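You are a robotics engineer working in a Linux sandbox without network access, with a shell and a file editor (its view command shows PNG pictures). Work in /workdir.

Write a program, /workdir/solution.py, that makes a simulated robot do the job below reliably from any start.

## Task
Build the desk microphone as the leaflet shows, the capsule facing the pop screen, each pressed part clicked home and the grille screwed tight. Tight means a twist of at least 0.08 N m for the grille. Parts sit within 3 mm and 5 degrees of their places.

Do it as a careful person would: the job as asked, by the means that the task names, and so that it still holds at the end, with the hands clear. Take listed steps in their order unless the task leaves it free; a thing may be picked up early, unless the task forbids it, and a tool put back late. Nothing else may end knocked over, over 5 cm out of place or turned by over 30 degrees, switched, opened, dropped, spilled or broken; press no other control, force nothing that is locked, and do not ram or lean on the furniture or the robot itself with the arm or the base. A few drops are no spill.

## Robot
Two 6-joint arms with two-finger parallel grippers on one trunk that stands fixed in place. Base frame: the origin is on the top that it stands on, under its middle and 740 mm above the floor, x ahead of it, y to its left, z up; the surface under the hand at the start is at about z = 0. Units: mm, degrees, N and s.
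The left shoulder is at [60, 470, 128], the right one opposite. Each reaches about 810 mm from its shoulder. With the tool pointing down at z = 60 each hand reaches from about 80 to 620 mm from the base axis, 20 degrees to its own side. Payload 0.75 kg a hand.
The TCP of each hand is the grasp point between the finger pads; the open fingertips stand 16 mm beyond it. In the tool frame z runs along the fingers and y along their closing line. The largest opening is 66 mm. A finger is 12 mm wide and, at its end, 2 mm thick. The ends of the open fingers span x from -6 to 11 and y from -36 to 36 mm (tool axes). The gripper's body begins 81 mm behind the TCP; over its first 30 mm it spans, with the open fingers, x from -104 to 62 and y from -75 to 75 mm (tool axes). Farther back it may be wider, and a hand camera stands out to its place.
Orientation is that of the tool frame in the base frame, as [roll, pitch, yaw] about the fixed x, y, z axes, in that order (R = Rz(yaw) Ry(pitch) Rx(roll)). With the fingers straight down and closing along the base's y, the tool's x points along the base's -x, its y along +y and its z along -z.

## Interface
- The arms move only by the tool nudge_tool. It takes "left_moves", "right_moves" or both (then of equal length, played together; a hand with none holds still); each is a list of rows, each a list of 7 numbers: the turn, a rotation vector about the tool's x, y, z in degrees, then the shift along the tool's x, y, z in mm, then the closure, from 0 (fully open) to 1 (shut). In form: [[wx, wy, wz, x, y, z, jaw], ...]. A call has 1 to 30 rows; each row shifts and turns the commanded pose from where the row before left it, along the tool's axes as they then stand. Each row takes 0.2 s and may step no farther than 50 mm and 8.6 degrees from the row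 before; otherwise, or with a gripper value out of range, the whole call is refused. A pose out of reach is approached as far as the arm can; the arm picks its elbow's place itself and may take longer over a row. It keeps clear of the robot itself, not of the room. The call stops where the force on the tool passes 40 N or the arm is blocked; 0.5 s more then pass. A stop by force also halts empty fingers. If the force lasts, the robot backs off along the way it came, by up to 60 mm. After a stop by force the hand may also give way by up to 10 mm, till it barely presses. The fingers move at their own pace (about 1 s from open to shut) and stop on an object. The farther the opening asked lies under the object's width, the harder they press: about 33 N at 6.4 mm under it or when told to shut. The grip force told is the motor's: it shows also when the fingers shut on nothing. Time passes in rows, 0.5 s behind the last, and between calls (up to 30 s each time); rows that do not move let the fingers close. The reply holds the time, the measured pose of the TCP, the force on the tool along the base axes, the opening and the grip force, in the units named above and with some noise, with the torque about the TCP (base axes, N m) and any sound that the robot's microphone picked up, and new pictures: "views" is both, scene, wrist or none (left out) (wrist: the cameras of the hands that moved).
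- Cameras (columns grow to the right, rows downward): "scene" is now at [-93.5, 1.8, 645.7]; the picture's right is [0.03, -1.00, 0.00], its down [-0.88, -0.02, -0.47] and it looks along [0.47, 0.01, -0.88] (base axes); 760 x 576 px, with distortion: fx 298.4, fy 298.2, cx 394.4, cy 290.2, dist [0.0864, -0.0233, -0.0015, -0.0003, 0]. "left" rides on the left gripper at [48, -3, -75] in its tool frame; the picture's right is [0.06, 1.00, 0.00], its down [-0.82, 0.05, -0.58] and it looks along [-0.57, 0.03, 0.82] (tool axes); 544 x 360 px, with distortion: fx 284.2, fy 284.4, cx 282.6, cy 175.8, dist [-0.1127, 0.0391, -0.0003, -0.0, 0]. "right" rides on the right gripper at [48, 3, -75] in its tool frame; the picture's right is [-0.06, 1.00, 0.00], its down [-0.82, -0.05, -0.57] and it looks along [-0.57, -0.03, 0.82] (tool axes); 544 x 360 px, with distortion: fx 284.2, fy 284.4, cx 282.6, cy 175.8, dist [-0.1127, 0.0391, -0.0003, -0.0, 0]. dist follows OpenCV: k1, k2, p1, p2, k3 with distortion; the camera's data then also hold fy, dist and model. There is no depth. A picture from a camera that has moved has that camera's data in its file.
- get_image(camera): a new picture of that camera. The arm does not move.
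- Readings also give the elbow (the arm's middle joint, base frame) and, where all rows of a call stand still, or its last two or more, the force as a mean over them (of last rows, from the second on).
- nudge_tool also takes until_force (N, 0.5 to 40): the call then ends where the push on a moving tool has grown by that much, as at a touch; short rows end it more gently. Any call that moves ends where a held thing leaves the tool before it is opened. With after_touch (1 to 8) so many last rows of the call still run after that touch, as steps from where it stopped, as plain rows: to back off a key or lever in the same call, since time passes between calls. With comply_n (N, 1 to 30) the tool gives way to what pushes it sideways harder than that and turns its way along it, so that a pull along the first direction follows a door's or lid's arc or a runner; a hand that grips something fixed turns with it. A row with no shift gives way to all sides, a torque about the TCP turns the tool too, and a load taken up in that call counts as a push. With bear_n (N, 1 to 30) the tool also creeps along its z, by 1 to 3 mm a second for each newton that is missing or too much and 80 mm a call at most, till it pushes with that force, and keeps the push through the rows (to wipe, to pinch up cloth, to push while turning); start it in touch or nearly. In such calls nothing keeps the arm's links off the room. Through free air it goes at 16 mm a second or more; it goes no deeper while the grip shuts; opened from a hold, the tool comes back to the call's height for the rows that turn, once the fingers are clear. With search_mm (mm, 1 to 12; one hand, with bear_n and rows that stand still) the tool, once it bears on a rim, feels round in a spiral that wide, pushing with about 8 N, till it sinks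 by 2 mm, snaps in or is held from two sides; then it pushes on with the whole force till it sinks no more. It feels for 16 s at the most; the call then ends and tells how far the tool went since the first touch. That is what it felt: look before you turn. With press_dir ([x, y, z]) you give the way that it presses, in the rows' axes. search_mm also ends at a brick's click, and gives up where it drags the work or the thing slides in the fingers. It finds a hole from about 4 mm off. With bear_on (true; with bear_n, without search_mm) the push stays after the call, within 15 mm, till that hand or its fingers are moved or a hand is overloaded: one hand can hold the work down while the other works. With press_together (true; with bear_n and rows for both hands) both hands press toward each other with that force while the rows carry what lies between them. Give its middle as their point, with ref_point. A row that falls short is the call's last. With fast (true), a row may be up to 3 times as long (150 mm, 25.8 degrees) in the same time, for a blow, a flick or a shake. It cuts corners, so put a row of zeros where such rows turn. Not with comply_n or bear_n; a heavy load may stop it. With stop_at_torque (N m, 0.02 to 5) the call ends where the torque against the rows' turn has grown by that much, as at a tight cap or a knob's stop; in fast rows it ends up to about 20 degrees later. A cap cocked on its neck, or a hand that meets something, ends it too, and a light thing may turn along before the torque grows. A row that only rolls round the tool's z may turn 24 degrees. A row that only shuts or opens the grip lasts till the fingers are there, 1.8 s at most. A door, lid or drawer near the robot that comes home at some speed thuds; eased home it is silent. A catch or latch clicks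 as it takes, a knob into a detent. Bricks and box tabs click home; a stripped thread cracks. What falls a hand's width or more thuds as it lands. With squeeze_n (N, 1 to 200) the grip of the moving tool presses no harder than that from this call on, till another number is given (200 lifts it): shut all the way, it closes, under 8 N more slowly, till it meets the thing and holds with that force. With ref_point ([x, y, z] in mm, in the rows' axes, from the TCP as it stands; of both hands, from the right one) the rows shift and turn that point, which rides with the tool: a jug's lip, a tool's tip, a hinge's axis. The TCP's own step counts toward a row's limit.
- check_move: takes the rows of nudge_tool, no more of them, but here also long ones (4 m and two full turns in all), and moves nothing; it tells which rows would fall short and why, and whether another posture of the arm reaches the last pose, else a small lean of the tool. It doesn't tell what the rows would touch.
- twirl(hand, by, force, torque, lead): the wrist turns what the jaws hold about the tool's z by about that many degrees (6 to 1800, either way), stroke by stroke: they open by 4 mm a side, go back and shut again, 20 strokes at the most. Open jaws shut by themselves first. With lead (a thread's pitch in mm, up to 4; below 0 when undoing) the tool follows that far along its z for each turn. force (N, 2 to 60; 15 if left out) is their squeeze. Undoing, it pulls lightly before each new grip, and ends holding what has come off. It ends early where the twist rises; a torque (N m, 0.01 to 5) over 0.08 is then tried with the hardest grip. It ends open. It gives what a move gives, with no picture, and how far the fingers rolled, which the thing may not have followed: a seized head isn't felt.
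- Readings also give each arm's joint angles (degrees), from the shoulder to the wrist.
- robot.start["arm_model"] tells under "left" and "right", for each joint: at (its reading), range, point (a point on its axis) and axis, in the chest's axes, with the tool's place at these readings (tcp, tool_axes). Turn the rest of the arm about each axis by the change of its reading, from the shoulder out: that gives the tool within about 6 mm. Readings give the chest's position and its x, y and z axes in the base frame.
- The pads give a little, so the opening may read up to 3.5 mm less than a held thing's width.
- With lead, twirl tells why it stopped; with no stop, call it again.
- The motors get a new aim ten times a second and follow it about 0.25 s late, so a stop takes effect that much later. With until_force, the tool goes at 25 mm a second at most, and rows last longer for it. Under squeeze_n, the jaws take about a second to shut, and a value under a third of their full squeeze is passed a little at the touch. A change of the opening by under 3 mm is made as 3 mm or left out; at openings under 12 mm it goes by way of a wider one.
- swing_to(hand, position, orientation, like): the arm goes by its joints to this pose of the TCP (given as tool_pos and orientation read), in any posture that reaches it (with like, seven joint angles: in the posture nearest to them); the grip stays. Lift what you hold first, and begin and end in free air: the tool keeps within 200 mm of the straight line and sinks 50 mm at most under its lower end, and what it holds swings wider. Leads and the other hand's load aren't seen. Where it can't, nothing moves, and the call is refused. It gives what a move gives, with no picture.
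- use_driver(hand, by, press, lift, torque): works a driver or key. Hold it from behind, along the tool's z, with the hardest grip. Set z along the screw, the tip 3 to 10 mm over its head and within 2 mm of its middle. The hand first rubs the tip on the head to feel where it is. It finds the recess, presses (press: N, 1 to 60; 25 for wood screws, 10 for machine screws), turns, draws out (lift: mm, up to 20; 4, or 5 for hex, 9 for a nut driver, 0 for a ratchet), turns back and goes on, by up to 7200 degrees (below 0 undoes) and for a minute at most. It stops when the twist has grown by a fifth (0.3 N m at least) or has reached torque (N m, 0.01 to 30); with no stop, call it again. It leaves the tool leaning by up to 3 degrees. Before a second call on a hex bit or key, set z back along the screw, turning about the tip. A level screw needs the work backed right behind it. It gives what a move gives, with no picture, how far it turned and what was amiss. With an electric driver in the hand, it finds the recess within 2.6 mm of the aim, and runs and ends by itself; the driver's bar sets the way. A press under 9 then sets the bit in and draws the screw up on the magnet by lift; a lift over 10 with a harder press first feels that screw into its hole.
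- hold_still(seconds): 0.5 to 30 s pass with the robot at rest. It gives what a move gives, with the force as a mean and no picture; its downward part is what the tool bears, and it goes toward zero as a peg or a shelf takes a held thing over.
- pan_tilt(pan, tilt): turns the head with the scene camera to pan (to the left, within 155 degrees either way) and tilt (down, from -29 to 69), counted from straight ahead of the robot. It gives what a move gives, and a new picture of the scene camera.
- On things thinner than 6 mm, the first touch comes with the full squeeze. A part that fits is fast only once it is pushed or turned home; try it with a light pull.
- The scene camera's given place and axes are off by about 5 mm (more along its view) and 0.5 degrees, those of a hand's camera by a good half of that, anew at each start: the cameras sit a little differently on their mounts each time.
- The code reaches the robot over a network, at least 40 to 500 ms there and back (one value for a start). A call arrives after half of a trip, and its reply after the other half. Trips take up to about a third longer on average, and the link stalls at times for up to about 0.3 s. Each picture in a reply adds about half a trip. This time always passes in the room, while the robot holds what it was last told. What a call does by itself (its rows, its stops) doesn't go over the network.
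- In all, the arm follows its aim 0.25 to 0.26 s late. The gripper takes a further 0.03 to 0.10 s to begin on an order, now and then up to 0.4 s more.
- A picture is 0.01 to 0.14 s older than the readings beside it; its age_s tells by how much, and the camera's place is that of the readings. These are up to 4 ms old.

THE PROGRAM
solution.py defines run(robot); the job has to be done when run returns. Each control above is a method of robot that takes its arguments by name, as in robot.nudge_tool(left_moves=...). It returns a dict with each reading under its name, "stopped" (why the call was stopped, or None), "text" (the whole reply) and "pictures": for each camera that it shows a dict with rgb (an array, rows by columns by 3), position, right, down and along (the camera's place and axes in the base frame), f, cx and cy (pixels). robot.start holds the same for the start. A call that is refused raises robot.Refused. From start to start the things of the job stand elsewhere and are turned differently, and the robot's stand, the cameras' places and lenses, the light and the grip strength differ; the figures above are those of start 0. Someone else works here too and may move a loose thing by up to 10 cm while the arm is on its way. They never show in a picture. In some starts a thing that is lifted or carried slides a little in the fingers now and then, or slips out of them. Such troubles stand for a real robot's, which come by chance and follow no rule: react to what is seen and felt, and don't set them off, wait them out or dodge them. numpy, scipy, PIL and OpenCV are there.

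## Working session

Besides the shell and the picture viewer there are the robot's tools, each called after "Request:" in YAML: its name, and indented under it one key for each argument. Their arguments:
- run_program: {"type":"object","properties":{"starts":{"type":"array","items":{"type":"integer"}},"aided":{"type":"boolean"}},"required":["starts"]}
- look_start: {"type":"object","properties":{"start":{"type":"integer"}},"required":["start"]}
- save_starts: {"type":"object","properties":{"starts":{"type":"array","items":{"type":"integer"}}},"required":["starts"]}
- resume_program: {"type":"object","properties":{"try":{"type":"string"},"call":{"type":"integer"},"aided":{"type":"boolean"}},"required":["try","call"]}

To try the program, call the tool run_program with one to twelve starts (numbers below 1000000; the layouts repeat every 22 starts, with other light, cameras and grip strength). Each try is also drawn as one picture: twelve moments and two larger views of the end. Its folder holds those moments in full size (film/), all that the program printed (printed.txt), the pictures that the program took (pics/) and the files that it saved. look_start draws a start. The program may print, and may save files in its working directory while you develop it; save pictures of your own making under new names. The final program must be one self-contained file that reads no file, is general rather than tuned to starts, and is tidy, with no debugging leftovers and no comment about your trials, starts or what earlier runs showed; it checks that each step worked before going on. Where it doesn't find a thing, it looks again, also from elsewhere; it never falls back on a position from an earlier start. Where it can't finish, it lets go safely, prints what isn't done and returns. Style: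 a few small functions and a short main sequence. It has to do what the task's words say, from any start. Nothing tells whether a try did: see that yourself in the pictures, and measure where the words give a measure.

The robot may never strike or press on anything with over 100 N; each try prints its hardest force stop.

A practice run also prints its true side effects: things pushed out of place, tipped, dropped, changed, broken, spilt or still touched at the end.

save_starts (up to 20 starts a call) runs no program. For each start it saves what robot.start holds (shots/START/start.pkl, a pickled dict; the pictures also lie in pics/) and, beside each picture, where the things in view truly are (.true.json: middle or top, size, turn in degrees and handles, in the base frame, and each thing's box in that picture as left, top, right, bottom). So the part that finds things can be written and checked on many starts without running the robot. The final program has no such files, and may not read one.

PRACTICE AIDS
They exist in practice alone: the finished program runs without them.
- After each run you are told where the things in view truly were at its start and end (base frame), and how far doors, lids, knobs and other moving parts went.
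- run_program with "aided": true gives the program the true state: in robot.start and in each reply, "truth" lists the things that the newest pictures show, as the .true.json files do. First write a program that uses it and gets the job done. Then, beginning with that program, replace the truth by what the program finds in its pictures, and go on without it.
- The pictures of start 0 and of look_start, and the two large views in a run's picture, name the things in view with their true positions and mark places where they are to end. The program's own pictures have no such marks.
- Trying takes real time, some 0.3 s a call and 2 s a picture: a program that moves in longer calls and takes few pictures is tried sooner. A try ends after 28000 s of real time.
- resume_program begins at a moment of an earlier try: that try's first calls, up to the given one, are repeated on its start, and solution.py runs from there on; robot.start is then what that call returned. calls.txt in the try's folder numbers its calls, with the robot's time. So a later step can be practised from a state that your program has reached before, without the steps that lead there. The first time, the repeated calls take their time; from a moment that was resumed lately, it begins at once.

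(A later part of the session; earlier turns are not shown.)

```bash
cd /workdir; cat src/75_finding.py src/80_plans.py
```

```text
# ---------------------------------------------------------------- finding things in a picture

GRID = 3  # mm between the places that are tried
PLACES = np.stack(np.meshgrid(np.arange(-360, 660, GRID), np.arange(-540, 540, GRID), [0.0]), -1)[:, :, 0]
LIKELY, SURE = 0.2, 0.3  # the scores from which a find is worth a closer look, and is taken without one
HEAD_VIEWS = (0, 69), (0, 45), (50, 65), (-50, 65), (150, 65)


def oddness(means, tint):
    """How unlike a tint the means of Picture.tints are; about 1 is still the same."""
    looks = np.concatenate([means[..., :3], np.sqrt(abs(means[..., 3:4] - means[..., :1] ** 2))], -1)
    return np.linalg.norm((looks - tint) / ([0.3, 0.08, 0.1, 0.15] + np.abs(tint) * [0.25, 0.5, 0.6, 0.2]), axis=-1)


def box_sum(image, mm):
    return cv2.boxFilter(image, -1, (int(mm / GRID) | 1,) * 2, normalize=False)


class Search:
    """The search for one thing in one picture.

    Colours and bare table round about tell where to try, the outline tells whether it is there.
    """

    def __init__(self, bench, picture, thing):
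        self.bench, self.picture, self.thing, self.view = bench, picture, thing, inv(picture.camera)
        self.others = others = bench.fixed() + bench.solids([thing, *bench.parts] if thing is bench.rack else [thing])
        self.cover, self.places = moved(others, self.view), PLACES.copy()
        plates = moved(bench.foot.shape[:1], bench.foot.pose()) if bench.foot in bench.standing and thing.astray else []
        for plate in plates:
            self.places[plate.distance(PLACES + 10 * Z) < 0, 2] = PLATE
        self.open = picture.free * (1 - self.shade([s for s in others if not any((s.frame == p.frame).all() for p in plates)]))
        near = self.pixels(PLACES[np.linalg.norm(PLACES - [200, 0, 0], axis=-1) < 330])
        u, v = near[picture.shows(near)].round().astype(int).T
        table = self.open[v, u] * (1 - self.shade(plates)[v, u]) > 0
        self.tints = picture.tints((v[table], u[table]) if table.sum() > 100 else picture.free > 0)
        grey = np.exp(-((self.tints[..., :3] / np.float32([0.9, 0.16, 0.16])) ** 2).sum(-1) ** 2)
        self.bare = np.maximum(grey, self.shade(plates)) * (1 - cv2.dilate(picture.edge_maps().max(0), np.ones((2, 2))) ** 10)

    def shade(self, solids):
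        return cv2.dilate(self.picture.silhouette(solids, self.view), np.ones((5, 5))).astype(np.float32)

    def pixels(self, points):
        seen = apply(self.view, points.reshape(-1, 3))
        return np.where(seen[:, 2:] > 40, self.picture.project(seen), -9).reshape(*points.shape[:-1], 2)

    def proposals(self, rest, count):
        """The places that suit the thing best."""
        size = np.ptp(apply(rest, self.thing.points()), axis=0)
        width, around = 0.9 * np.sqrt(size[0] * size[1]), size[:2].max() + 0.7 * size[2] + 6
        at = self.pixels(self.places + size[2] / 2 * Z).astype(np.float32)
        seen, tints, bare = (cv2.remap(image, at, None, cv2.INTER_LINEAR)
                             for image in (self.open, self.tints * self.open[..., None], self.bare * self.open))
        area = box_sum(seen, width) + 0.01
        rim, bare_rim = (box_sum(image, around + 24) - box_sum(image, around) + 5 for image in (seen, bare))
        odd = 0.6 * oddness(box_sum(tints, width) / area[..., None], self.thing.tint) + 2 * (1 - area / area.max()) ** 2
        odd += 2 * (1 - bare_rim / rim) + 3 * (box_sum(bare, width) / area) ** 2
        for place in self.thing.not_at:
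            odd[np.linalg.norm(PLACES[..., :2] - place, axis=-1) < 25] = np.inf
        for _ in range(count):
            row, column = np.unravel_index(odd.argmin(), odd.shape)
            if odd[row, column] < 3.3:
                yield self.places[row, column]
            cv2.circle(odd, (int(column), int(row)), int(0.9 * width / GRID), 9, -1)

    def rate(self, T, reach):
        """Slides the thing from T onto the edges near by: its score and its pose, at the same height."""
        shape, eye = self.thing.shape, self.picture.camera[:3, 3]
        votes, seen = self.picture.slide(shape, self.view @ T, reach, self.cover)
        middle = self.thing.points().mean(0)
        before, after = apply(T, [middle])[0], apply(self.picture.camera @ seen, [middle])[0]
        return votes, pose(eye + (after - eye) * (before - eye)[2] / (after - eye)[2] - before) @ T

    def in_view(self, T):
        """The share of its outline that shows if the thing is at T."""
        seen, shape = self.view @ T, self.thing.shape
        return self.picture.trace(shape, seen, self.cover)[3].sum() / outline(shape, inv(seen)[:3, 3])[2].sum()

    def judge(self, T, reach=3):
        """How surely the thing is at T, by its outline, its colours and what is round it, with that pose trimmed."""
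        votes, T = self.rate(T, reach)
        inside = self.picture.silhouette(self.thing.shape, self.view @ T)
        rim = (cv2.dilate(inside, np.ones((15, 15))) - cv2.dilate(inside, np.ones((7, 7)))) * self.open
        if not inside.any() or votes <= 0:
            return 0, T
        odd = oddness(np.average(self.tints[inside > 0], 0, self.open[inside > 0] + 0.02), self.thing.tint)
        alone = ((rim * self.bare).sum() + 20) / (rim.sum() + 20)
        return votes * np.sqrt(self.in_view(T)) * np.exp(-odd ** 2 / 6) * (0.25 + 0.75 * alone), T

    def has_room(self, T, height):
        """Whether all else leaves room for the thing at T, at that height above its lowest point."""
        points = apply(T, self.thing.points())
        core = (0.7 * points + 0.3 * points.mean(0)) * [1, 1, 0] + (points[:, 2].min() + height) * Z
        return all(solid.distance(core).min() > 0 for solid in self.others)

    def on_table(self, tip):
        """Poses in which the thing may rest, tipped over by so much."""
        rest = self.thing.resting(tip)
        radius = np.linalg.norm(np.ptp(apply(rest, self.thing.points())[:, :2], axis=0)) / 2
        for place in self.proposals(rest, 3 if radius > 70 else 6):
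            pixels = radius * self.picture.lens[0, 0] / np.linalg.norm(place - self.picture.camera[:3, 3])
            step = np.clip(300 / pixels, 8, 15)
            tries = [self.rate(T, int(0.6 * pixels) + 4) for T in self.turned(pose(place) @ rest, rest, step)]
            for _, T in sorted(tries, key=lambda t: -t[0])[:3]:
                finer = T @ inv(rest) @ turn(Z, step / 3 * np.arange(-2, 3)) @ rest
                yield max((self.rate(F, int(0.1 * pixels) + 2) for F in finer), key=lambda t: t[0])[1], rest

    def turned(self, T, rest, step):
        """All the different poses that come of turning the thing on the spot."""
        span = 360 / len(self.thing.turns) if abs(rest[2, 2]) > 0.9 else 360
        return T @ inv(rest) @ turn(Z, np.arange(0, span, step)) @ rest

    def best(self):
        """The likeliest find: its score, its pose, and the part of the pose that is its rest."""
        bench, thing, upright = self.bench, self.thing, []
        if thing.berth is not None and bench.rack in bench.standing:
            upright += [T for T in bench.rack.pose() @ turn(Z, HALF_TURN) @ thing.berth if self.has_room(T, 25)]
        if thing.astray:
            upright += [bench.foot.pose() @ thing.seat @ shift(z=z) for z in (1, thing.depth)]
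        finds = [(0, None, None)] + [(self.judge(T, 5)[0], T, shift(z=T[2, 3])) for T in upright]
        for tip in thing.tips if thing.astray else thing.laid or thing.tips[:thing.berth is None]:
            finds += [(*self.judge(T), rest) for T, rest in self.on_table(tip) if self.has_room(T, 5)]
        return max(finds, key=lambda find: find[0] * (0.8 if find[0] and lean(find[1]) > 150 else 1))

    def best_turn(self, T, rest):
        """In a close picture: of all the turns on the spot, the pose whose outline fits best."""
        A = np.column_stack([between(rest, twist(v) @ rest) for v in np.eye(6)])
        covariance = A * np.square([0.3, 0.3, 5, 5, 5, 0.5]) @ A.T
        fits = [self.picture.fit(self.thing.shape, self.view @ turned, covariance, self.cover, 6)
                for turned in self.turned(T, rest, 15)]
        return self.picture.camera @ max(fits, key=lambda fit: fit[0])[1]


def notice(bench, picture, thing, needed):
    """Searches a picture for a thing and notes where it is; tells whether it was found."""
    score, T, rest = Search(bench, picture, thing).best()
    if score > needed:
        bench.place(thing, T, rest, 6)
        thing.score = score
    return score > needed


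def still_there(bench, picture, thing):
    """Whether a picture from the head leaves no doubt that a thing is where it was."""
    if thing not in bench.standing:
        return False
    search = Search(bench, picture, thing)
    if search.in_view(thing.pose()) < 0.5 or (thing in bench.parts and bench.seated(thing)):
        return True
    before, thing.score = thing.score, search.judge(thing.pose(), 5)[0]
    return thing.score > max(0.7 * before, 0.15)


def head_picture(bench, pan, tilt):
    """A picture from the head, whose camera is set right by the foot once the hands have measured that."""
    picture = Picture(bench.robot.pan_tilt(pan=pan, tilt=tilt)['pictures']['scene'])
    if bench.foot in bench.standing and bench.foot.spot.sigma[0] < 4:
        score, T = Search(bench, picture, bench.foot).judge(bench.foot.pose(), 9)
        if score > max(0.8 * bench.foot.score, SURE):
            picture.camera[:3, 3] += (bench.foot.pose() - T)[:3, 3]
    return picture


def survey(bench):
    """Parks the arms and turns the head until every loose thing is either where it was or found anew."""
    for arm in bench.arms:
        bench.park(arm)
    missing = [thing for thing in bench.loose if all(arm.load is not thing for arm in bench.arms)]
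    for view in HEAD_VIEWS:
        picture = head_picture(bench, *view)
        if view == HEAD_VIEWS[0]:
            missing = [thing for thing in missing if not still_there(bench, picture, thing)]
        for needed in (0.5, 0.4, SURE, LIKELY):
            missing = [thing for thing in missing
                       if not notice(bench, picture, thing, needed if thing in bench.parts else SURE)]
        if not missing:
            break
    bench.standing = [thing for thing in bench.standing if thing not in missing or thing not in bench.parts]


def approach(bench, point, distance, skip=()):
    """Brings the camera of the hand that gets there most easily to look at a point; gives that arm."""
    views = [(cost + np.linalg.norm(point - arm.shoulder) / 60, arm, T) for arm in bench.arms
             for cost, T in bench.viewpoints(arm, point, distance, (50, 65, 80), 25, skip)[:3]]
    for _, arm, T in sorted(views, key=lambda view: view[0]):
        if permitted(arm, T):
            bench.go(arm, T)
            return arm
    return None


def sweep(bench, parts):
    """Looks all over the table with the hands' cameras for those of the parts that the head does not see."""
    for x, y in itertools.product((320, 60), (-330, -110, 110, 330)):
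        missing = [part for part in parts if part not in bench.standing]
        arm = missing and approach(bench, np.array([x, y, 0.0]), 320)
        if arm:
            picture = arm.picture()
            for part in missing:
                notice(bench, picture, part, SURE)
                part.score = 0


def inspect(bench, thing):
    """Takes a close look at a thing; tells whether it is there, or near by."""
    middle = apply(thing.pose(), thing.points()).mean(0)
    arm = approach(bench, middle, 170 + np.ptp(thing.points()) / 2, [thing])
    if arm is None:
        return False
    picture = arm.picture()
    if thing in bench.parts:
        search = Search(bench, picture, thing)
        score, T, rest = search.best()
        if score < LIKELY:
            return False
        bench.place(thing, search.best_turn(T, rest), rest, 3)
    return bench.look(arm, thing, picture)


def locate(bench, part):
    """Makes sure of where everything is, and of the foot and the part exactly."""
    survey(bench)
    if bench.foot.spot.sigma[0] > 4 and not inspect(bench, bench.foot):
        raise Trouble('the foot is not where it seemed to be')
    if bench.holder() or bench.seated(part):
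        return
    sweep(bench, [part])
    if part not in bench.standing:
        bench.lose(part)
        raise Trouble(f'the {part.name} is nowhere to be seen')
    seemed = apply(part.pose(), part.points()).mean(0)[:2]
    if not inspect(bench, part):
        part.not_at += (seemed,)
        bench.standing.remove(part)
        raise Trouble(f'the {part.name} is not where it seemed to be')


# ---------------------------------------------------------------- choosing grasps

BACK_OFF = 45  # how far behind a grasp the hand stops to look
HOVER = 18  # how far above everything a part is brought over its seat


def own_room(part, grasp):
    """The gap between a part and the body of the hand that holds it."""
    return min((solid.distance(apply(grasp.pose, HAND_BALLS[:, :3])) - HAND_BALLS[:, 3]).min() for solid in part.shape)


def holds(bench, part, T, grasps, lift=25, support=None):
    """The ways to hold a part at T, coming from behind and going up by lift: {(arm, grasp): [(cost, tool), ...]}."""
    found = {}
    for arm, grasp in itertools.product(bench.arms, [grasp for grasp in grasps if own_room(part, grasp) > 6]):
        for tool in T @ turn(Z, part.turns) @ grasp.pose:
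            if tool[2, 2] < 0.1 and np.linalg.norm(tool[:3, 3] - HAND * tool[:3, 2] - arm.shoulder) < 610:
                found.setdefault((arm, grasp.opening), []).append((grasp, tool))
    ways = {}
    for (arm, opening), options in found.items():
        tools = np.array([tool for _, tool in options])
        joints = arm.solve(np.array([tools, tools @ shift(z=-BACK_OFF), shift(z=lift) @ tools]))
        cost = arm.strain(joints).max(0) + np.where(np.ptp(joints, axis=0).max(-1) < 40, 0, np.inf)
        cost += 12 * np.maximum((tools @ arm.mount)[:, 2, 2] + 0.4, 0)  # a camera that looks up misses the table
        which = np.isfinite(cost)
        touch = bench.clearance(arm, joints[:, which], opening, skip=[part]).min(0)
        room = bench.clearance(arm, joints[:, which], opening, skip=[part, support], tips=20).min(0)
        cost[which] += np.where(touch > -0.5, 16 * np.maximum(1 - room / 22, 0) ** 3, np.inf)
        for k in np.argsort(cost)[:np.isfinite(cost).sum()]:
            ways.setdefault((arm, options[k][0]), []).append((cost[k], tools[k]))
    return ways


@dataclass
class Carry:
    cost: float
    arm: Arm
    grasp: Grasp
    start: np.ndarray  # the tool's pose at the pick
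    goal: np.ndarray  # and where it lets go
    tip: float = None  # how the part is to rest on the table; None: it goes to its seat


def carries(starts, goals, tip=None):
    """The ways for one hand to get from the starts to the goals, the easiest first."""
    found = []
    for arm, grasp in [key for key in starts if key in goals]:
        for (a, start), (b, goal) in itertools.product(starts[arm, grasp][:4], goals[arm, grasp][:3]):
            swing = abs(arm.solve(start) - arm.solve(goal)).max() / 200
            found.append(Carry(grasp.cost * (tip is None) + a + b + swing, arm, grasp, start, goal, tip))
    return sorted(found, key=lambda carry: carry.cost)


def permitted(arm, tool):
    """Whether the robot lets the hand come to this pose, and a little beyond, without meeting its own body."""
    around = arm.solve(np.array([shift(x, y) @ tool for x, y in ((4, 0), (0, 4), (-4, 0), (0, -4))]))
    above = around[0] * [1, 0, 0, 1, 1, 1] + PARKED * [0, 1, 1, 0, 0, 0]
    path = np.vstack([np.linspace(arm.joints, above, 8)[1:], np.linspace(above, around[0], 6)[1:], around])
    return max(arm.barred(path), default=0) < 0.8


def first_permitted(ways):
    known = {}
    for way in ways[:60]:
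        for tool in (way.start, way.goal):
            if (way.arm, tool.tobytes()) not in known:
                known[way.arm, tool.tobytes()] = permitted(way.arm, tool)
            if not known[way.arm, tool.tobytes()]:
                break
        else:
            return way
    return None


def free_places(bench, part, tip):
    """Poses on the table, well clear of all else, where a part could be laid: the handiest first."""
    rest, solids = part.resting(tip), bench.fixed() + bench.solids([part])
    yaws = (0,) if tip in (0, 180) else range(0, 360, 30)
    spots = np.array(list(itertools.product(range(60, 361, 20), range(-320, 321, 20), [15])))
    room = np.min([solid.distance(spots) for solid in solids], 0)
    merit, places = np.minimum(room, 90) - np.linalg.norm(spots - [220, 0, 0], axis=1) / 8, []
    while len(places) < 8 * len(yaws) and merit.max() > -np.inf:
        spot = spots[merit.argmax()]
        merit[np.linalg.norm(spots - spot, axis=1) < 70] = -np.inf
        places += [shift(*spot[:2]) @ turn(Z, yaw) @ rest for yaw in yaws]
    return [T for T in places if min(solid.distance(apply(T, part.points())).min() for solid in solids) > 15]


def plan(bench, part, to_seat=True):
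    """The next carry: straight to the seat, else to a place on the table from which the seat is easier to reach."""
    holder = bench.holder()
    if holder:
        seating = [Grasp(inv(holder.held), holder.width)]
        starts = {(holder, seating[0]): [(0, holder.tool())]}
    else:
        seating = part.grasps
        starts = holds(bench, part, part.pose(), [*part.grasps, *part.spare], support=bench.rack)
    seats = holds(bench, part, bench.foot.pose() @ part.seat, seating, part.depth + part.above + HOVER, bench.foot)
    best = first_permitted(carries(starts, seats)) if to_seat and part.turn_shows(lean(part.pose())) else None
    if best and best.cost < 9:
        return best
    relays = []
    for tip in sorted(part.tips):
        for T in free_places(bench, part, tip):
            there = holds(bench, part, T, dict.fromkeys(grasp for _, grasp in [*starts, *seats]))
            onward = carries(there, seats) if part.turn_shows(tip) else []
            for way in carries(starts, there, tip)[:4]:
                way.cost += onward[0].cost + 4 if onward else 40 + tip
                relays.append(way)
        if relays and min(way.cost for way in relays) < 40:
            break
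    best = first_permitted(sorted(relays + [best] * bool(best), key=lambda way: way.cost))
    if best is None:
        raise Trouble(f'no hand can take the {part.name} further')
    return best
```

```bash
cd /workdir; cat src/85_steps.py src/90_main.py; echo ------; cat dev/harness.py dev/mock.py dev/t4.py dev/load.py
```

```text
# ---------------------------------------------------------------- handling parts

ASIDES = [(0, 0), (0, 0), *(1.2 * turn(Z, np.array([0, 180, 60, 240, 120, 300]))[:, :2, 0])]


def check_hold(bench, arm, picture, sigma=(0.3, 0.7, 0.3, 0.5, 0.2, 0.5)):
    """Fits the held part in the hand's picture, as it was and as if it had slid in the fingers a little or far."""
    prior, cover = inv(arm.mount) @ arm.held, moved(bench.solids(), inv(arm.camera()))
    A = np.column_stack([between(arm.held, shift(*PAD) @ twist(v) @ shift(*-PAD) @ arm.held) for v in np.eye(6)])
    best = 0.15
    for spread in (sigma, (1, 5, 2, 3, 0.4, 3), (3, 20, 6, 8, 0.5, 8)):
        quality, seen, _ = picture.fit(arm.load.shape, prior, A * np.square(spread) @ A.T, cover)
        if quality > 1.1 * best + 0.03:
            best, arm.held = quality, arm.mount @ seen


def let_go(bench, arm):
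    """Opens the hand, backs off and notes where the part was left."""
    arm.relax()
    if arm.load:
        bench.leave(arm.load, arm.tool() @ arm.held)
    arm.load = None
    arm.grip(arm.opening + SPARE)
    arm.line(arm.tool() @ shift(z=-BACK_OFF))
    arm.grip(WIDEST)


def pick(bench, part, way):
    """Looks at a part from just behind the grasp, takes it and lifts it."""
    arm, grasp = way.arm, inv(part.pose()) @ way.start
    bench.go(arm, way.start @ shift(z=-BACK_OFF))
    if not bench.look(arm, part):
        raise Trouble(f'the {part.name} is not where it was')
    tool = part.pose() @ grasp
    arm.jaw = 1 - way.grasp.opening / WIDEST
    arm.line(tool @ shift(z=-18))
    arm.settle(tool, tolerance=0.9, away=-tool[:3, 2])
    arm.relax()
    arm.grip(0, squeeze_n=part.squeeze)
    if not max(way.grasp.width - 5, 2) < arm.opening < way.grasp.width + 2.5:
        arm.grip(max(way.grasp.opening - SPARE, arm.opening))
        let_go(bench, arm)
        part.astray = True
        raise Trouble(f'the fingers missed the {part.name}')
    arm.load, arm.held, arm.width = part, inv(arm.tool()) @ part.pose(), arm.opening
    arm.held = shift(y=-(arm.held @ grasp @ shift(*PAD))[1, 3]) @ arm.held
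    bench.standing.remove(part)
    part.astray, part.not_at = False, ()
    check_hold(bench, arm, arm.picture(), (1, 0.7, 2.5, 1, 0.5, 0.7))
    arm.line(shift(z=25) @ arm.tool())


def set_down(bench, part, way):
    """Lays the held part on the table."""
    arm = way.arm
    T = min(way.goal @ inv(way.grasp.pose) @ turn(Z, part.turns),
            key=lambda T: np.linalg.norm(between(T @ inv(arm.held), way.goal)[:3]))
    bench.go(arm, shift(z=25) @ T @ inv(arm.held))
    check_hold(bench, arm, arm.picture())
    arm.settle(shift(z=4) @ T @ inv(arm.held), arm.held[:3, 3], 1.5)
    arm.press(arm.held[:3, 3], 4)
    let_go(bench, arm)
    rest, part.laid, part.score = part.resting(way.tip), (way.tip,), 0
    yaw = heading(T[:3, 2]) if 30 < way.tip < 150 else heading(T[:3, 1]) - 90
    bench.put(part, rest, [*(T[:2, 3] - (turn(Z, yaw) @ rest)[:2, 3]), yaw], [2, 2, 3])


def fit_on(bench, part, way):
    """Brings the held part over its seat, lowers it and presses it home; where it catches, it aims again."""
    arm, hover = way.arm, part.depth + part.above + HOVER
    seat = bench.seat(part, way.goal @ arm.held)

    def target(height):
        return shift(z=height) @ bench.foot.pose() @ seat @ inv(arm.held)

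    def height():
        return (arm.tool() @ arm.held - bench.foot.pose() @ seat)[2, 3]

    def take_aim():
        picture = arm.picture()
        check_hold(bench, arm, picture)
        return bench.look(arm, bench.foot, picture)

    bench.go(arm, target(hover))
    if not take_aim():
        bench.foot.spot.loosen([5, 5, 3, 0, 0, 0])
        raise Trouble('the foot is not where it was')
    arm.line(target(hover - 9))
    caught = part.depth
    for aside in ASIDES:
        arm.line(target(caught + 6), 8)
        take_aim()
        arm.settle(shift(*aside) @ target(caught + 3), arm.held[:3, 3], 0.5)
        arm.press(arm.held[:3, 3], height(), part.play if part.clicks else -np.inf)
        part.home = arm.clicked
        arm.relax()
        bench.foot.spot.loosen([0.3, 0.3, 0.2, 0, 0, 0])
        take_aim()
        if part.home or height() < part.play:
            let_go(bench, arm)
            picture = arm.picture()
            bench.look(arm, bench.foot, picture)
            if not bench.look(arm, part, picture) and not part.home:
                bench.lose(part)
            return
        caught = part.depth if height() > part.depth - 6 else height()
    arm.line(target(hover))
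    raise Trouble(f'the {part.name} does not go onto its seat')


def reach_over(bench, part, grasps):
    """Brings a hand to a seated part in one of the grasps, a look away from it; gives the arm and the tool's pose."""
    tops = holds(bench, part, bench.foot.pose() @ part.seat @ shift(z=part.play / 2), grasps, 0, bench.foot)
    way = first_permitted(carries(tops, tops))
    if way is None:
        raise Trouble(f'no hand reaches the top of the {part.name}')
    grasp = inv(bench.foot.pose()) @ way.start
    bench.go(way.arm, way.start @ shift(z=-BACK_OFF))
    picture = way.arm.picture()
    if not (bench.look(way.arm, bench.foot, picture) and bench.look(way.arm, part, picture)):
        bench.lose(part)
        raise Trouble(f'the {part.name} is not where it was')
    return way.arm, bench.foot.pose() @ grasp


def push_home(bench, part):
    """Presses a seated part down with the shut fingertips until it clicks."""
    top = shift(z=part.points()[:, 2].max() + 3)
    arm, tool = reach_over(bench, part, [Grasp(top @ turn(Y, 180 + t) @ shift(*-END), 0, abs(t) / 5) for t in UPRIGHT])
    arm.grip(0)
    arm.line(tool @ shift(z=-12))
    arm.settle(tool, END)
    arm.press(END, 3 + part.play / 2, np.inf, beyond=3)
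    part.home = arm.clicked
    arm.relax()
    arm.line(shift(z=20) @ arm.tool())
    arm.grip(WIDEST)
    if not part.home:
        raise Trouble(f'the {part.name} does not click')


def screw_down(bench, part):
    """Turns the seated grille from above until a further try gains nothing."""
    arm, tool = reach_over(bench, part, [Grasp(shift(z=48) @ turn(Y, 180), 50)])
    tool = tool @ twist(arm.flange.value)
    arm.line(tool @ shift(z=-18))
    arm.settle(tool)
    arm.relax()
    for _ in range(6):
        reply = arm.read(bench.robot.twirl(hand=arm.side, by=720, force=25, torque=0.15, lead=1.0))
        part.home = 'torque asked for' in str(reply['stopped']) and reply['fingers rolled'] < 10
        if part.home:
            break
    arm.slack = np.zeros(6)
    let_go(bench, arm)
    if not part.home:
        raise Trouble(f'the {part.name} does not get tight')


# ---------------------------------------------------------------- the job

def calibrate(bench, arm):
    """Learns the errors of an arm's readings by looking at the foot from three sides."""
    used, seen = [], 0
    while seen < 3:
        views = bench.viewpoints(arm, bench.foot.pose()[:3, 3] + 20 * Z, 240 if seen else 300, (55, 70, 85), 45, [bench.foot])
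        if len(used) > 7 or not views:
            raise Trouble(f'the {arm.side} hand does not see the foot')
        used.append(min(views, key=lambda view: view[0] + sum(
            4 * max(0, 1 - np.linalg.norm(between(T, view[1])[:3]) / 80) for T in used))[1])
        bench.go(arm, used[-1], 45)
        if bench.look(arm, bench.foot, needed=0.36):
            seen += 1
        else:
            survey(bench)


def get_ready(bench):
    """Parks the arms, calibrates them and finds all the things."""
    for arm in bench.arms:
        arm.find_mount()
        arm.line(shift(z=max(330 - arm.tool()[2, 3], 1)) @ arm.tool(), 30)
        arm.follow(arm.pace(arm.joints, PARKED))
    survey(bench)
    if bench.foot not in bench.standing:
        raise Trouble('the foot is nowhere to be seen')
    for arm in bench.arms:
        calibrate(bench, arm)
    bench.standing = [bench.foot]
    survey(bench)
    sweep(bench, bench.parts)


def advance(bench, part):
    """Takes a part one carry further; tells whether it is now fast on its seat."""
    locate(bench, part)
    if not (part.home or bench.seated(part)):
        way = plan(bench, part)
        if not way.arm.load:
            pick(bench, part, way)
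        (fit_on if way.tip is None else set_down)(bench, part, way)
    if bench.seated(part) and not part.home:
        if part.clicks:
            push_home(bench, part)
        if part.screws:
            screw_down(bench, part)
        return True
    return part.home


def install(bench, part):
    """Fits one part to the microphone; after a trouble it looks afresh and goes on from there."""
    for _ in range(9):
        try:
            if advance(bench, part):
                return bench.join(part)
        except Trouble as trouble:
            print(f'Trying again: {trouble}.')
            for arm in bench.arms:
                if arm.jaw and not arm.load:
                    arm.relax()
                    arm.grip(WIDEST)
    raise Trouble(f'the {part.name} could not be fitted')


def clear_hands(bench):
    """Lays down what a hand still holds and parks the arms."""
    arm = bench.holder()
    if arm:
        set_down(bench, arm.load, plan(bench, arm.load, to_seat=False))
    for arm in bench.arms:
        bench.park(arm)


def run(robot):
    bench = Bench(robot)
    try:
        get_ready(bench)
        for part in bench.parts:
            install(bench, part)
    except (Trouble, robot.Refused) as trouble:
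        print(f'Stopped: {trouble}. Not fitted:', ', '.join(part.name for part in bench.parts if part in bench.loose))
    try:
        clear_hands(bench)
    except (Trouble, robot.Refused) as trouble:
        print(f'The hands are not clear: {trouble}.')
------


# ================================================================ development harness
import pickle, os, sys, time, traceback
sys.path.insert(0, '/workdir/dev')
from draw import draw
np.set_printoptions(precision=2, suppress=True, linewidth=220)
TRUE = {'foot': 'microphone foot', 'rack': 'parts rack', 'leaflet': 'microphone leaflet'}
class Rec:
    def __init__(s, robot):
        s._r = robot; s.start = robot.start; s.Refused = robot.Refused; s.n = 0; s.t = robot.start['time']; s.truth = {}; s.note(robot.start); s.log = []; s.last=robot.start
    def note(s, r):
        for t in r.get('truth') or []: s.truth[t['name']] = t
    def __getattr__(s, n):
        if n.startswith('__'): raise AttributeError(n)
        f = getattr(s._r, n)
        def g(**k):
            r = f(**k); s.n += 1; s.t = r.get('time', s.t); s.note(r); s.last=r
            s.log.append((n, k, {a: b for a, b in r.items() if a != 'pictures'}))
            for key in ('sound', 'sounds', 'heard'):
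                if r.get(key): say('   SOUND', r[key])
            return r
        return g
REC = None; FITS = []
LOGF = None
def say(*a):
    global LOGF
    LOGF = LOGF or open('dev.txt', 'w')
    print(f'[{REC.n} {REC.t:.0f}]' if REC else '', *a, file=LOGF, flush=True)
_fit = Picture.fit
def fit(self, shape, prior, covariance, cover=(), **k):
    t = time.process_time(); out = _fit(self, shape, prior, covariance, cover, **k)
    fr = sys._getframe(1); th = fr.f_locals.get('thing') or fr.f_locals.get('part'); name = getattr(th, 'name', '?')
    say(f'  fit{len(FITS)} {fr.f_code.co_name} {name} q={out[0]:.2f} d', between(prior, out[1]), 'prior', np.sqrt(np.diag(covariance)).round(1), f'{time.process_time()-t:.1f}s')
    im = draw(self, [(shape, out[1], cover)], size=400, pad=20)
    cv2.putText(im, f'{len(FITS)} {name} {out[0]:.2f}', (4, 16), 0, .55, (255, 255, 0), 1, cv2.LINE_AA)
    os.makedirs('fits', exist_ok=True); cv2.imwrite(f'fits/{len(FITS):03d}.jpg', im[..., ::-1])
    FITS.append(dict(name=name, fn=fr.f_code.co_name, png=cv2.imencode('.png', self.rgb)[1], free=np.packbits(self.free), lens=self.lens, dist=self.distortion, camera=self.camera,
                     prior=prior, cov=covariance, out=out, cover=[(c.round,c.half,c.frame,c.bore,c.mark) for c in cover], n=REC.n))
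    return out
Picture.fit = fit
def true_spot(thing):
    t = REC.truth[TRUE.get(thing.name, thing.name)]
    return np.array([*t['centre'][:2], t['yaw']])
def usual(th): return shift(z=6.2) if th.name in ('circuit board', 'pop screen') else th.resting(th.tips[0])
def true_survey(bench, err=3):
    rng = np.random.default_rng(1)
    for lay in pickle.load(open('/workdir/dev/layouts.pkl', 'rb')):
        if all(np.abs(np.array(lay[n]['centre']) - t['centre']).max() < 3 for n, t in REC.truth.items() if n in lay):
            for n in lay: REC.truth.setdefault(n, lay[n])
    for th in [bench.foot, bench.rack, bench.leaflet, *bench.parts]:
        if TRUE.get(th.name, th.name) in REC.truth:
            bench.put(th, usual(th), true_spot(th) + rng.normal(0, err, 3) * [1, 1, .5], [6, 6, 3 if len(th.turns) < 3 or th.name == 'grille' else 0.01])
def wrap(main):
    def run(robot):
        global REC
        REC = Rec(robot)
        try: main(REC)
        except Exception: say(traceback.format_exc()); print(traceback.format_exc()[-600:])
        pickle.dump(FITS, open('fits.pkl', 'wb')); pickle.dump(REC.log, open('calls.pkl', 'wb'))
        print('calls', REC.n, 'time', REC.t, 'cpu', round(time.process_time()))
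    return run
Rec.__getstate__ = lambda s: {}
def traced(owner, name, after=None, before=None):
    f = owner[name] if isinstance(owner, dict) else getattr(owner, name)
    def g(*a, **k):
        if before: before(*a, **k)
        r = f(*a, **k)
        if after: after(r, *a, **k)
        return r
    if isinstance(owner, dict): owner[name] = g
    else: setattr(owner, name, g)
G = globals(); AIM = [None]
def _cmd(r, arm, commands, **k):
    extra = [l for l in arm.reply['text'].split('\n') if not re.match(r'(left_|right_|time|chest|head|left joints|right joints|truth)', l) and l.strip()]
    if AIM[0] is not None:
        T, p = AIM[0]; say('     ', sys._getframe(2).f_code.co_name, 'off', apply(arm.tool(), [p])[0] - apply(T, [p])[0], 'rot', between(T, arm.tool())[:3].round(1), 'F', arm.force, 'op', arm.opening, *extra)
    elif extra and 'views' not in k: say('     ', *extra)
traced(Arm, 'command', _cmd)
def _aim(arm, T, p=PAD, *a, **k): AIM[0] = (T, p)
def _noaim(*a, **k): AIM[0] = None
traced(Arm, 'settle', _noaim, _aim); traced(Arm, 'press', _noaim, lambda arm, T, p, *a, **k: (_aim(arm, T, p), say('    press')))
traced(Arm, 'feel_in', None, lambda *a: say('    FEEL'))
traced(Arm, 'grip', lambda r, arm, o, **k: say('    grip', o, '->', arm.opening, arm.reply[arm.side + '_grasp_force']))
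def show(w): return f'{w.cost:.1f} {w.arm.side} w{w.width} tip {w.tip} tilt {lean(w.start @ turn(X, 180)):.0f} {lean(w.goal @ turn(X, 180)):.0f} {w.arm.solve(w.start).round()} {w.arm.solve(w.goal).round()} to {w.goal[:3, 3].round()}'
traced(G, 'plan', lambda w, b, p: say('  plan', show(w)))
import glob
class Pk(pickle.Pickler):
    def persistent_id(s, o):
        if o is REC: return 'REC'
        if isinstance(o, type) and G.get(o.__name__) is o and o.__name__ != 'Rotation': return o.__name__
class Up(pickle.Unpickler):
    def persistent_load(s, n): return G[n]
def checkpoint(bench, k):
    for arm in bench.arms: arm.reply = {a: b for a, b in arm.reply.items() if a != 'pictures'}
    with open(f'ck{k}.pkl', 'wb') as f: Pk(f).dump((bench, k, REC.n))
    say(f'==== {k} {bench.parts[min(k,10)].name}')
def restore(robot):
    """the newest checkpoint whose arms stand as the robot does now"""
    for path in sorted(glob.glob('/workdir/runs/*/ck*.pkl'), key=os.path.getmtime)[::-1][:400]:
        try: bench, k, n = Up(open(path, 'rb')).load()
        except Exception: continue
        if all(np.abs(np.array(a.reply[a.side + '_tool_pos']) - robot.start[a.side + '_tool_pos']).max() < 3 for a in bench.arms) and abs(max(a.reply['time'] for a in bench.arms) - robot.start['time']) < 3:
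            robot.n = n; say('restored', path)
            for old, new in zip([bench.foot, *bench.parts], [make_foot(), *make_parts()]):
                if old in bench.parts[k:]:
                    for key, v in new.__dict__.items():
                        if key not in ('spot', 'rest', 'home'): setattr(old, key, v)
            return bench, k
    raise Exception('no checkpoint')
import sys,os,pickle,glob,json,numpy as np
from scipy.spatial.transform import Rotation as R
class Mock:
    class Refused(Exception): pass
    def __init__(s,n):
        s.start=pickle.load(open(f'/workdir/shots/{n}/start.pkl','rb'))
        s.start['truth']=json.load(open(glob.glob(f'/workdir/shots/{n}/pics/*scene.true.json')[0]))['things']
        s.r=dict(s.start); s.r['stopped']=None; s.r['text']=''
    def nudge_tool(s,left_moves=None,right_moves=None,**k):
        for side,rows in (('left',left_moves),('right',right_moves)):
            if not rows: continue
            assert len(rows)<=30
            p=np.array(s.r[side+'_tool_pos'],float); A=R.from_euler('xyz',s.r[side+'_orientation'],degrees=True)
            for r in rows:
                assert np.linalg.norm(r[:3])<=8.6 and np.linalg.norm(r[3:6])<=50,r
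                p=p+A.apply(r[3:6]); A=A*R.from_rotvec(r[:3],degrees=True)
            s.r[side+'_tool_pos']=list(p); s.r[side+'_orientation']=list(A.as_euler('xyz',degrees=True)); s.r[side+'_opening']=66*(1-r[6]); s.r['time']+=.2*len(rows)+.7
        return dict(s.r)
    def check_move(s,**k): return {'text':'every row is in reach'}
    def twirl(s,**k): return dict(s.r)
    def get_image(s,camera): return dict(s.r)
if __name__=='__main__':
    os.makedirs('/workdir/tmp/mock',exist_ok=True); os.chdir('/workdir/tmp/mock')
    g={}; exec(compile(open('/workdir/solution.py').read(),'/workdir/solution.py','exec'),g); g['run'](Mock(int(sys.argv[1])))
def main(robot):
    b = Bench(robot); true_survey(b); rng = np.random.default_rng(0); out = []
    arm = b.arms[0]; point = np.array([3, 0, 25.])
    def at(c, v): return arm.angles(pose(v) @ arm.links(c)[1])
    for place, yaw, tilt in (([200, 20, 190], 100, 0), ([190, 120, 80], 140, 0), ([130, 280, 90], 100, 15), ([200, 0, 170], 95, -50), ([150, 80, 150], 130, -60), ([180, -30, 130], 90, -15)):
        target = shift(*place) @ turn(Z, yaw) @ turn(Y, 180 + tilt)
        if not np.isfinite(arm.strain(arm.solve(target))): say('skip', place); continue
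        for V in (1, 2):
            b.go(arm, shift(z=30) @ target); arm.line(target)
            c = arm.joints + arm.slack; errs = []; downs = []
            def miss(): return apply(target, [point])[0] - apply(arm.tool(), [point])[0]
            d = arm.solve(shift(z=10) @ target) - arm.solve(target); sgn = np.where(d > -0.01, 1, -1)
            m, dq = miss(), arm.solve(target) - arm.joints
            for k in range(9):
                gain = 0 if k == 0 else 1 if k == 1 else 0.5
                if V == 1:
                    c = c + gain * dq
                    arm.command([c + 2 * PLAY * sgn, c + d + 2.4 * PLAY * sgn, c + d + 2.4 * PLAY * sgn, c + d, c + .5 * d, c + .15 * d, c, c])
                else:
                    c = c + gain * dq if k < 2 else at(c, gain * m)
                    side = 4.5 * unit(np.cross(Z, target[:3, 3] - arm.shoulder))
                    arm.command([at(c, 18 * Z + side)] * 2 + [at(c, h * Z) for h in (12, 6, 2, 0, 0)])
                m, dq = miss(), arm.solve(target) - arm.joints; errs.append([*m, np.linalg.norm(between(arm.tool(), target)[:3])])
                if k >= 4:
                    arm.command([at(c, -h * Z) for h in (2.5, 5, 5)]); downs.append(m - miss())
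            errs = np.array(errs); downs = np.array(downs)
            say(place, tilt, arm.joints.round(), 'V', V, 'lat', np.hypot(*errs.T[:2]).round(1), 'z', errs[:, 2].round(1), 'rot', errs[-1, 3].round(1))
            say('      descent mean', downs.mean(0), 'std', downs.std(0))
run = wrap(main)
import sys,glob,pickle; sys.path.insert(0,'/workdir/dev')
from util import *
from mock import Mock
for f in sorted(glob.glob('/workdir/src/*.py')): exec(compile(open(f).read(),f,'exec'))
np.set_printoptions(precision=2, suppress=True, linewidth=200)
from draw import draw
LAY=pickle.load(open('/workdir/dev/layouts.pkl','rb'))
def repic(f):
    c=f['camera']; L=f['lens']
    p=Picture(dict(rgb=cv2.imdecode(f['png'],1),right=c[:3,0],down=c[:3,1],along=c[:3,2],position=c[:3,3],f=L[0,0],fy=L[1,1],cx=L[0,2],cy=L[1,2],dist=f['dist']))
    p.free=np.unpackbits(f['free'])[:p.free.size].reshape(p.free.shape); return p
def recover(f):
    out=[]
    for rnd,half,frame,bore,mark in f['cover']:
        s=object.__new__(Solid); s.round,s.half,s.frame,s.bore,s.mark=rnd,half,frame,bore,mark; out.append(s)
    return out
def fits(*runs): return [f for r in runs for d in glob.glob(f'/workdir/runs/{r}*') for f in pickle.load(open(d+'/fits.pkl','rb'))]
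from scipy.spatial import cKDTree
def bundle(make,d,F,fixed=(),its=6,cov=None,show=None):
    d=np.array(d,float); free=[k for k in range(len(d)) if k not in fixed]
    views=[[repic(f),f['out'][1],f['cov'] if cov is None else cov,f['prior'],recover(f)] for f in F]
    for it in range(its):
        A=np.eye(len(free))*.3; b=np.zeros(len(free)); Q=[]
        sh=make(*d); alt=[make(*(d+1e-3*np.eye(len(d))[k])) for k in free]
        for v in views:
            pic,T,C,P,cv=v
            q,T,_=pic.refine(sh,T,P,C,(4,3,2,1.5,1.2) if it in (0,2) else (2,1.5,1.2),cv); v[1]=T; Q.append(q)
            p,uv,n,w0=pic.trace(sh,T,cv)
            if len(p)<10 or q<.25: continue
            sp=1.5 if it>1 else 3
            off,st=pic.nearest_edges(uv,n,sp); w=w0*st/(1+(off/sp)**2)**2
            J=np.einsum('ni,nij->nj',n,pic.motion(T,p)); D=[]
            for a in alt:
                p2=outline(a,inv(T)[:3,3])[0]; dist,k=cKDTree(p2).query(p)
                D.append(np.where(dist<.005,((pic.project(apply(T,p2[k]))-uv)*n).sum(1)/1e-3,0))
            D=np.array(D).T; Hi=inv(J.T*w@J+4*inv(C)); r=off-J@Hi@(J.T*w@off-4*inv(C)@between(P,T)); D2=D-J@Hi@(J.T*w@D)
            A+=D.T*w@D2; b+=D.T*w@r
        d[free]+=np.linalg.solve(A,b)
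    import inspect
    print(', '.join(f'{n}={x:.2f}' for n,x in zip(inspect.signature(make).parameters,d)),'| q',np.mean(Q).round(2),np.min(Q).round(2))
    return [draw(v[0],[(make(*d),v[1],v[4])],size=330,pad=8) for v in views],d,views
TRUE = {'foot': 'microphone foot', 'rack': 'parts rack', 'leaflet': 'microphone leaflet'}
def usual(th): return shift(z=6.2) if th.name in ('circuit board', 'pop screen') else th.resting(th.tips[0])
def shot(n):
    s=pickle.load(open(f'/workdir/shots/{n}/start.pkl','rb'))
    tr={t['name']:t for t in json.load(open(glob.glob(f'/workdir/shots/{n}/pics/*scene.true.json')[0]))['things']}
    return s,tr
import json,os
```

```bash
cd /workdir; cat dev/draw.py dev/util.py dev/presses.py dev/fits.py; ls runs | tail -20; ls runs/016_start0 | head -30; head -c 1500 runs/016_start0/calls.txt; cat dev/t3.py
```

```text
import cv2, numpy as np
def draw(pic, items, scale=2, pad=25, g=0.6, size=None, flip=True):
    im = (255 * (pic.rgb / 255.) ** g).astype(np.uint8)
    im = np.where(pic.free[..., None] > 0, im, im * [1, .8, .8]).astype(np.uint8)
    U=[pic.trace(*it)[1] for it in items]; A=np.concatenate(U+[np.zeros((0,2))]); H,W=im.shape[:2]
    if pad is None or len(A)<3: lo,hi=np.array([0,0]),np.array([W,H])
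    else:
        c=(A.min(0)+A.max(0))/2; h=max((A.max(0)-A.min(0)).max()/2+pad,30)
        lo=np.maximum(c-h,0).astype(int); hi=np.minimum(c+h,[W,H]).astype(int)
    im=im[lo[1]:hi[1],lo[0]:hi[0]]
    if size: scale=size/max(im.shape[:2])
    im = cv2.resize(im, None, fx=scale, fy=scale, interpolation=cv2.INTER_CUBIC)
    for k, uv in enumerate(U):
        for a in (uv-lo + .5) * scale - .5:
            cv2.circle(im, tuple(int(x) for x in np.round(a * 16)), 14, [(0, 255, 0), (255, 0, 255), (255, 255, 0), (0, 255, 255)][k % 4], -1, cv2.LINE_AA, 4)
    return np.ascontiguousarray(im[::-1,::-1]) if flip else im
import pickle,cv2,numpy as np
def load(run): return pickle.load(open(f'/workdir/runs/{run}/log.pkl','rb'))
def pics(L): return [(i,c,p,r) for i,(n,k,r) in enumerate(L) for c,p in (r.get('pictures') or {}).items()]
def grid(ims,n,name='/workdir/tmp/a.png',rgb=True):
    h=max(i.shape[0] for i in ims); w=max(i.shape[1] for i in ims)
    ims=[cv2.copyMakeBorder(np.ascontiguousarray(i),0,h-i.shape[0],0,w-i.shape[1],cv2.BORDER_CONSTANT) for i in ims]
    while len(ims)%n: ims.append(np.zeros_like(ims[0]))
    im=np.vstack([np.hstack(ims[k:k+n]) for k in range(0,len(ims),n)])
    cv2.imwrite(name,im[:,:,::-1] if rgb else im)
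def gam(im,g=0.6): return (255*(im/255.)**g).astype(np.uint8)
import sys,re,glob
for d in sorted(glob.glob(f'/workdir/runs/{sys.argv[1]}*')):
    print(d); out=[]
    for l in open(d+'/dev.txt'):
        m=re.search(r'==== \d+ (.*)',l)
        if m: print(' '.join(out)); out=[m[1][:10].ljust(10)]
        m=re.search(r'press off \[(.*?)\].*F \[(.*?)\]',l)
        if m:
            o=[float(x) for x in m[1].split()]; F=[float(x) for x in m[2].split()]
            if F[2]>4 or 'snap' in l: out.append(f'{o[2]:.1f}/{F[2]:.0f}'+('*' if 'snap' in l else ''))
        m=re.search(r'grip 0 -> (\S+)',l)
        if m: out.append('op'+m[1])
        if 'TROUBLE' in l or 'LANDED' in l: out.append('<'+l.strip()[-100:]+'>')
        if 'FEEL' in l: out.append('FEEL')
    print(' '.join(out))
import sys,glob; sys.path.insert(0,'/workdir/dev')
from util import *
run=glob.glob(f'/workdir/runs/{sys.argv[1]}*')[0]; fs=sorted(glob.glob(run+'/fits/*.jpg'))
idx=eval(sys.argv[2]) if len(sys.argv)>2 else range(len(fs)); n=int(sys.argv[3]) if len(sys.argv)>3 else 6; sz=int(sys.argv[4]) if len(sys.argv)>4 else 270
ims=[cv2.imread(fs[k]) for k in idx if k<len(fs)]
grid([cv2.resize(i,None,fx=sz/400,fy=sz/400,interpolation=cv2.INTER_AREA) for i in ims],n,rgb=False)
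012_start5
013_start1
013_start9
014_start1
014_start9
015_start0
015_start1
015_start2
015_start9
016_start0
016_start12
016_start19
016_start2
016_start3
016_start9
017_start0
018_start0
019_start0
020_start0
021_start0
calls.pkl
calls.txt
ck0.pkl
ck1.pkl
ck2.pkl
ck3.pkl
ck4.pkl
dev.txt
film
film.png
fits
fits.pkl
pics
printed.txt
solution.py
1 0.9 s check_move
2 5.3 s nudge_tool
3 6.2 s nudge_tool
4 7.3 s check_move
5 10.7 s nudge_tool
6 11.6 s nudge_tool
7 12.3 s check_move
8 18.1 s nudge_tool
9 19.0 s nudge_tool
10 19.6 s check_move
11 24.1 s nudge_tool
12 24.5 s check_move
13 29.9 s nudge_tool
14 30.9 s nudge_tool
15 31.9 s check_move
16 35.4 s nudge_tool
17 36.3 s nudge_tool
18 36.9 s check_move
19 42.6 s nudge_tool
20 43.5 s nudge_tool
21 44.2 s check_move
22 47.5 s nudge_tool
23 48.3 s nudge_tool
24 49.1 s check_move
25 49.3 s check_move
26 49.5 s check_move
27 50.8 s nudge_tool
28 51.6 s nudge_tool
29 53.4 s nudge_tool
30 54.6 s nudge_tool
31 55.5 s nudge_tool
32 56.6 s nudge_tool
33 57.5 s nudge_tool
34 59.4 s nudge_tool
35 59.6 s check_move
36 62.6 s nudge_tool
37 63.5 s nudge_tool
38 65.5 s nudge_tool
39 66.6 s nudge_tool
40 67.7 s nudge_tool
41 68.7 s nudge_tool
42 69.6 s nudge_tool
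43 71.3 s nudge_tool
44 72.4 s nudge_tool
45 73.5 s nudge_tool
46 74.6 s nudge_tool
47 75.6 s nudge_tool
48 76.5 s nudge_tool
49 77.4 s nudge_tool
50 78.3 s nudge_tool
51 79.2 s nudge_tool
52 83.4 s nudge_tool
53 84.3 s nudge_tool
54 85.2 s nudge_tool
55 86.8 s nudge_tool
56 87.8 s nudge_tool
57 89.6 s nudge_tool
58 90.8 s nudge_tool
59 91.7 s nudge_tool
60 93.0 s nudge_tool
61 93.5 s check_move
62 98.8 s nudge_tool
63 99.0 s check_move
64 104.3 s nudge_tool
65 105.2 s nudge_tool
66 106.0 s check_move
67 106.2 s check_move
68 106.4 s check_move
69 108.7 s nudge_tool
70 109.6 s nudge_tool
71 110.0 s check_move
72 114.1 s nuddef refind(b, robot):
    for a in b.arms: b.park(a)
    robot.get_image(camera='scene')
    for th in b.standing:
        if th.name in robot.truth and np.linalg.norm(true_spot(th)[:2]-th.spot.value[:2])>12: b.put(th, usual(th), true_spot(th), [6,6,3 if len(th.turns)<3 or th.name=='grille' else .01])
def add(b, part, robot):
    for attempt in range(5):
        try:
            if inspect(b, part) is None: raise Trouble('not where')
            way = plan(b, part); pick(b, part, way)
            if way.tip is not None: set_down(b, part, way); continue
            fit_on(b, part, way)
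            say('seen', b.look(way.arm, part) is not None, between(b.foot.pose() @ part.seat, part.pose()), 'clicked', part.home)
            if part.name == 'grille': screw_down(b, part)
            b.standing.remove(part); b.foot.shape += moved(part.shape, part.seat)
            say('TRUTH', robot.truth[part.name])
            return
        except Trouble as t:
            say('TROUBLE', t)
            if 'not where' not in str(t):
                for a in b.arms: a.load = None; b.park(a)
                robot.get_image(camera='scene'); say('LANDED', robot.truth[part.name])
                raise
            refind(b, robot)
def main(robot):
    if robot.start['time'] > 0: b, k0 = restore(robot)
    else:
        b = Bench(robot); true_survey(b); k0 = 0
        for arm in b.arms: arm.find_mount()
        for arm in b.arms: calibrate(b, arm)
    for k in range(k0, 11):
        checkpoint(b, k); add(b, b.parts[k], robot)
    for a in b.arms: b.park(a)
run = wrap(main)
```

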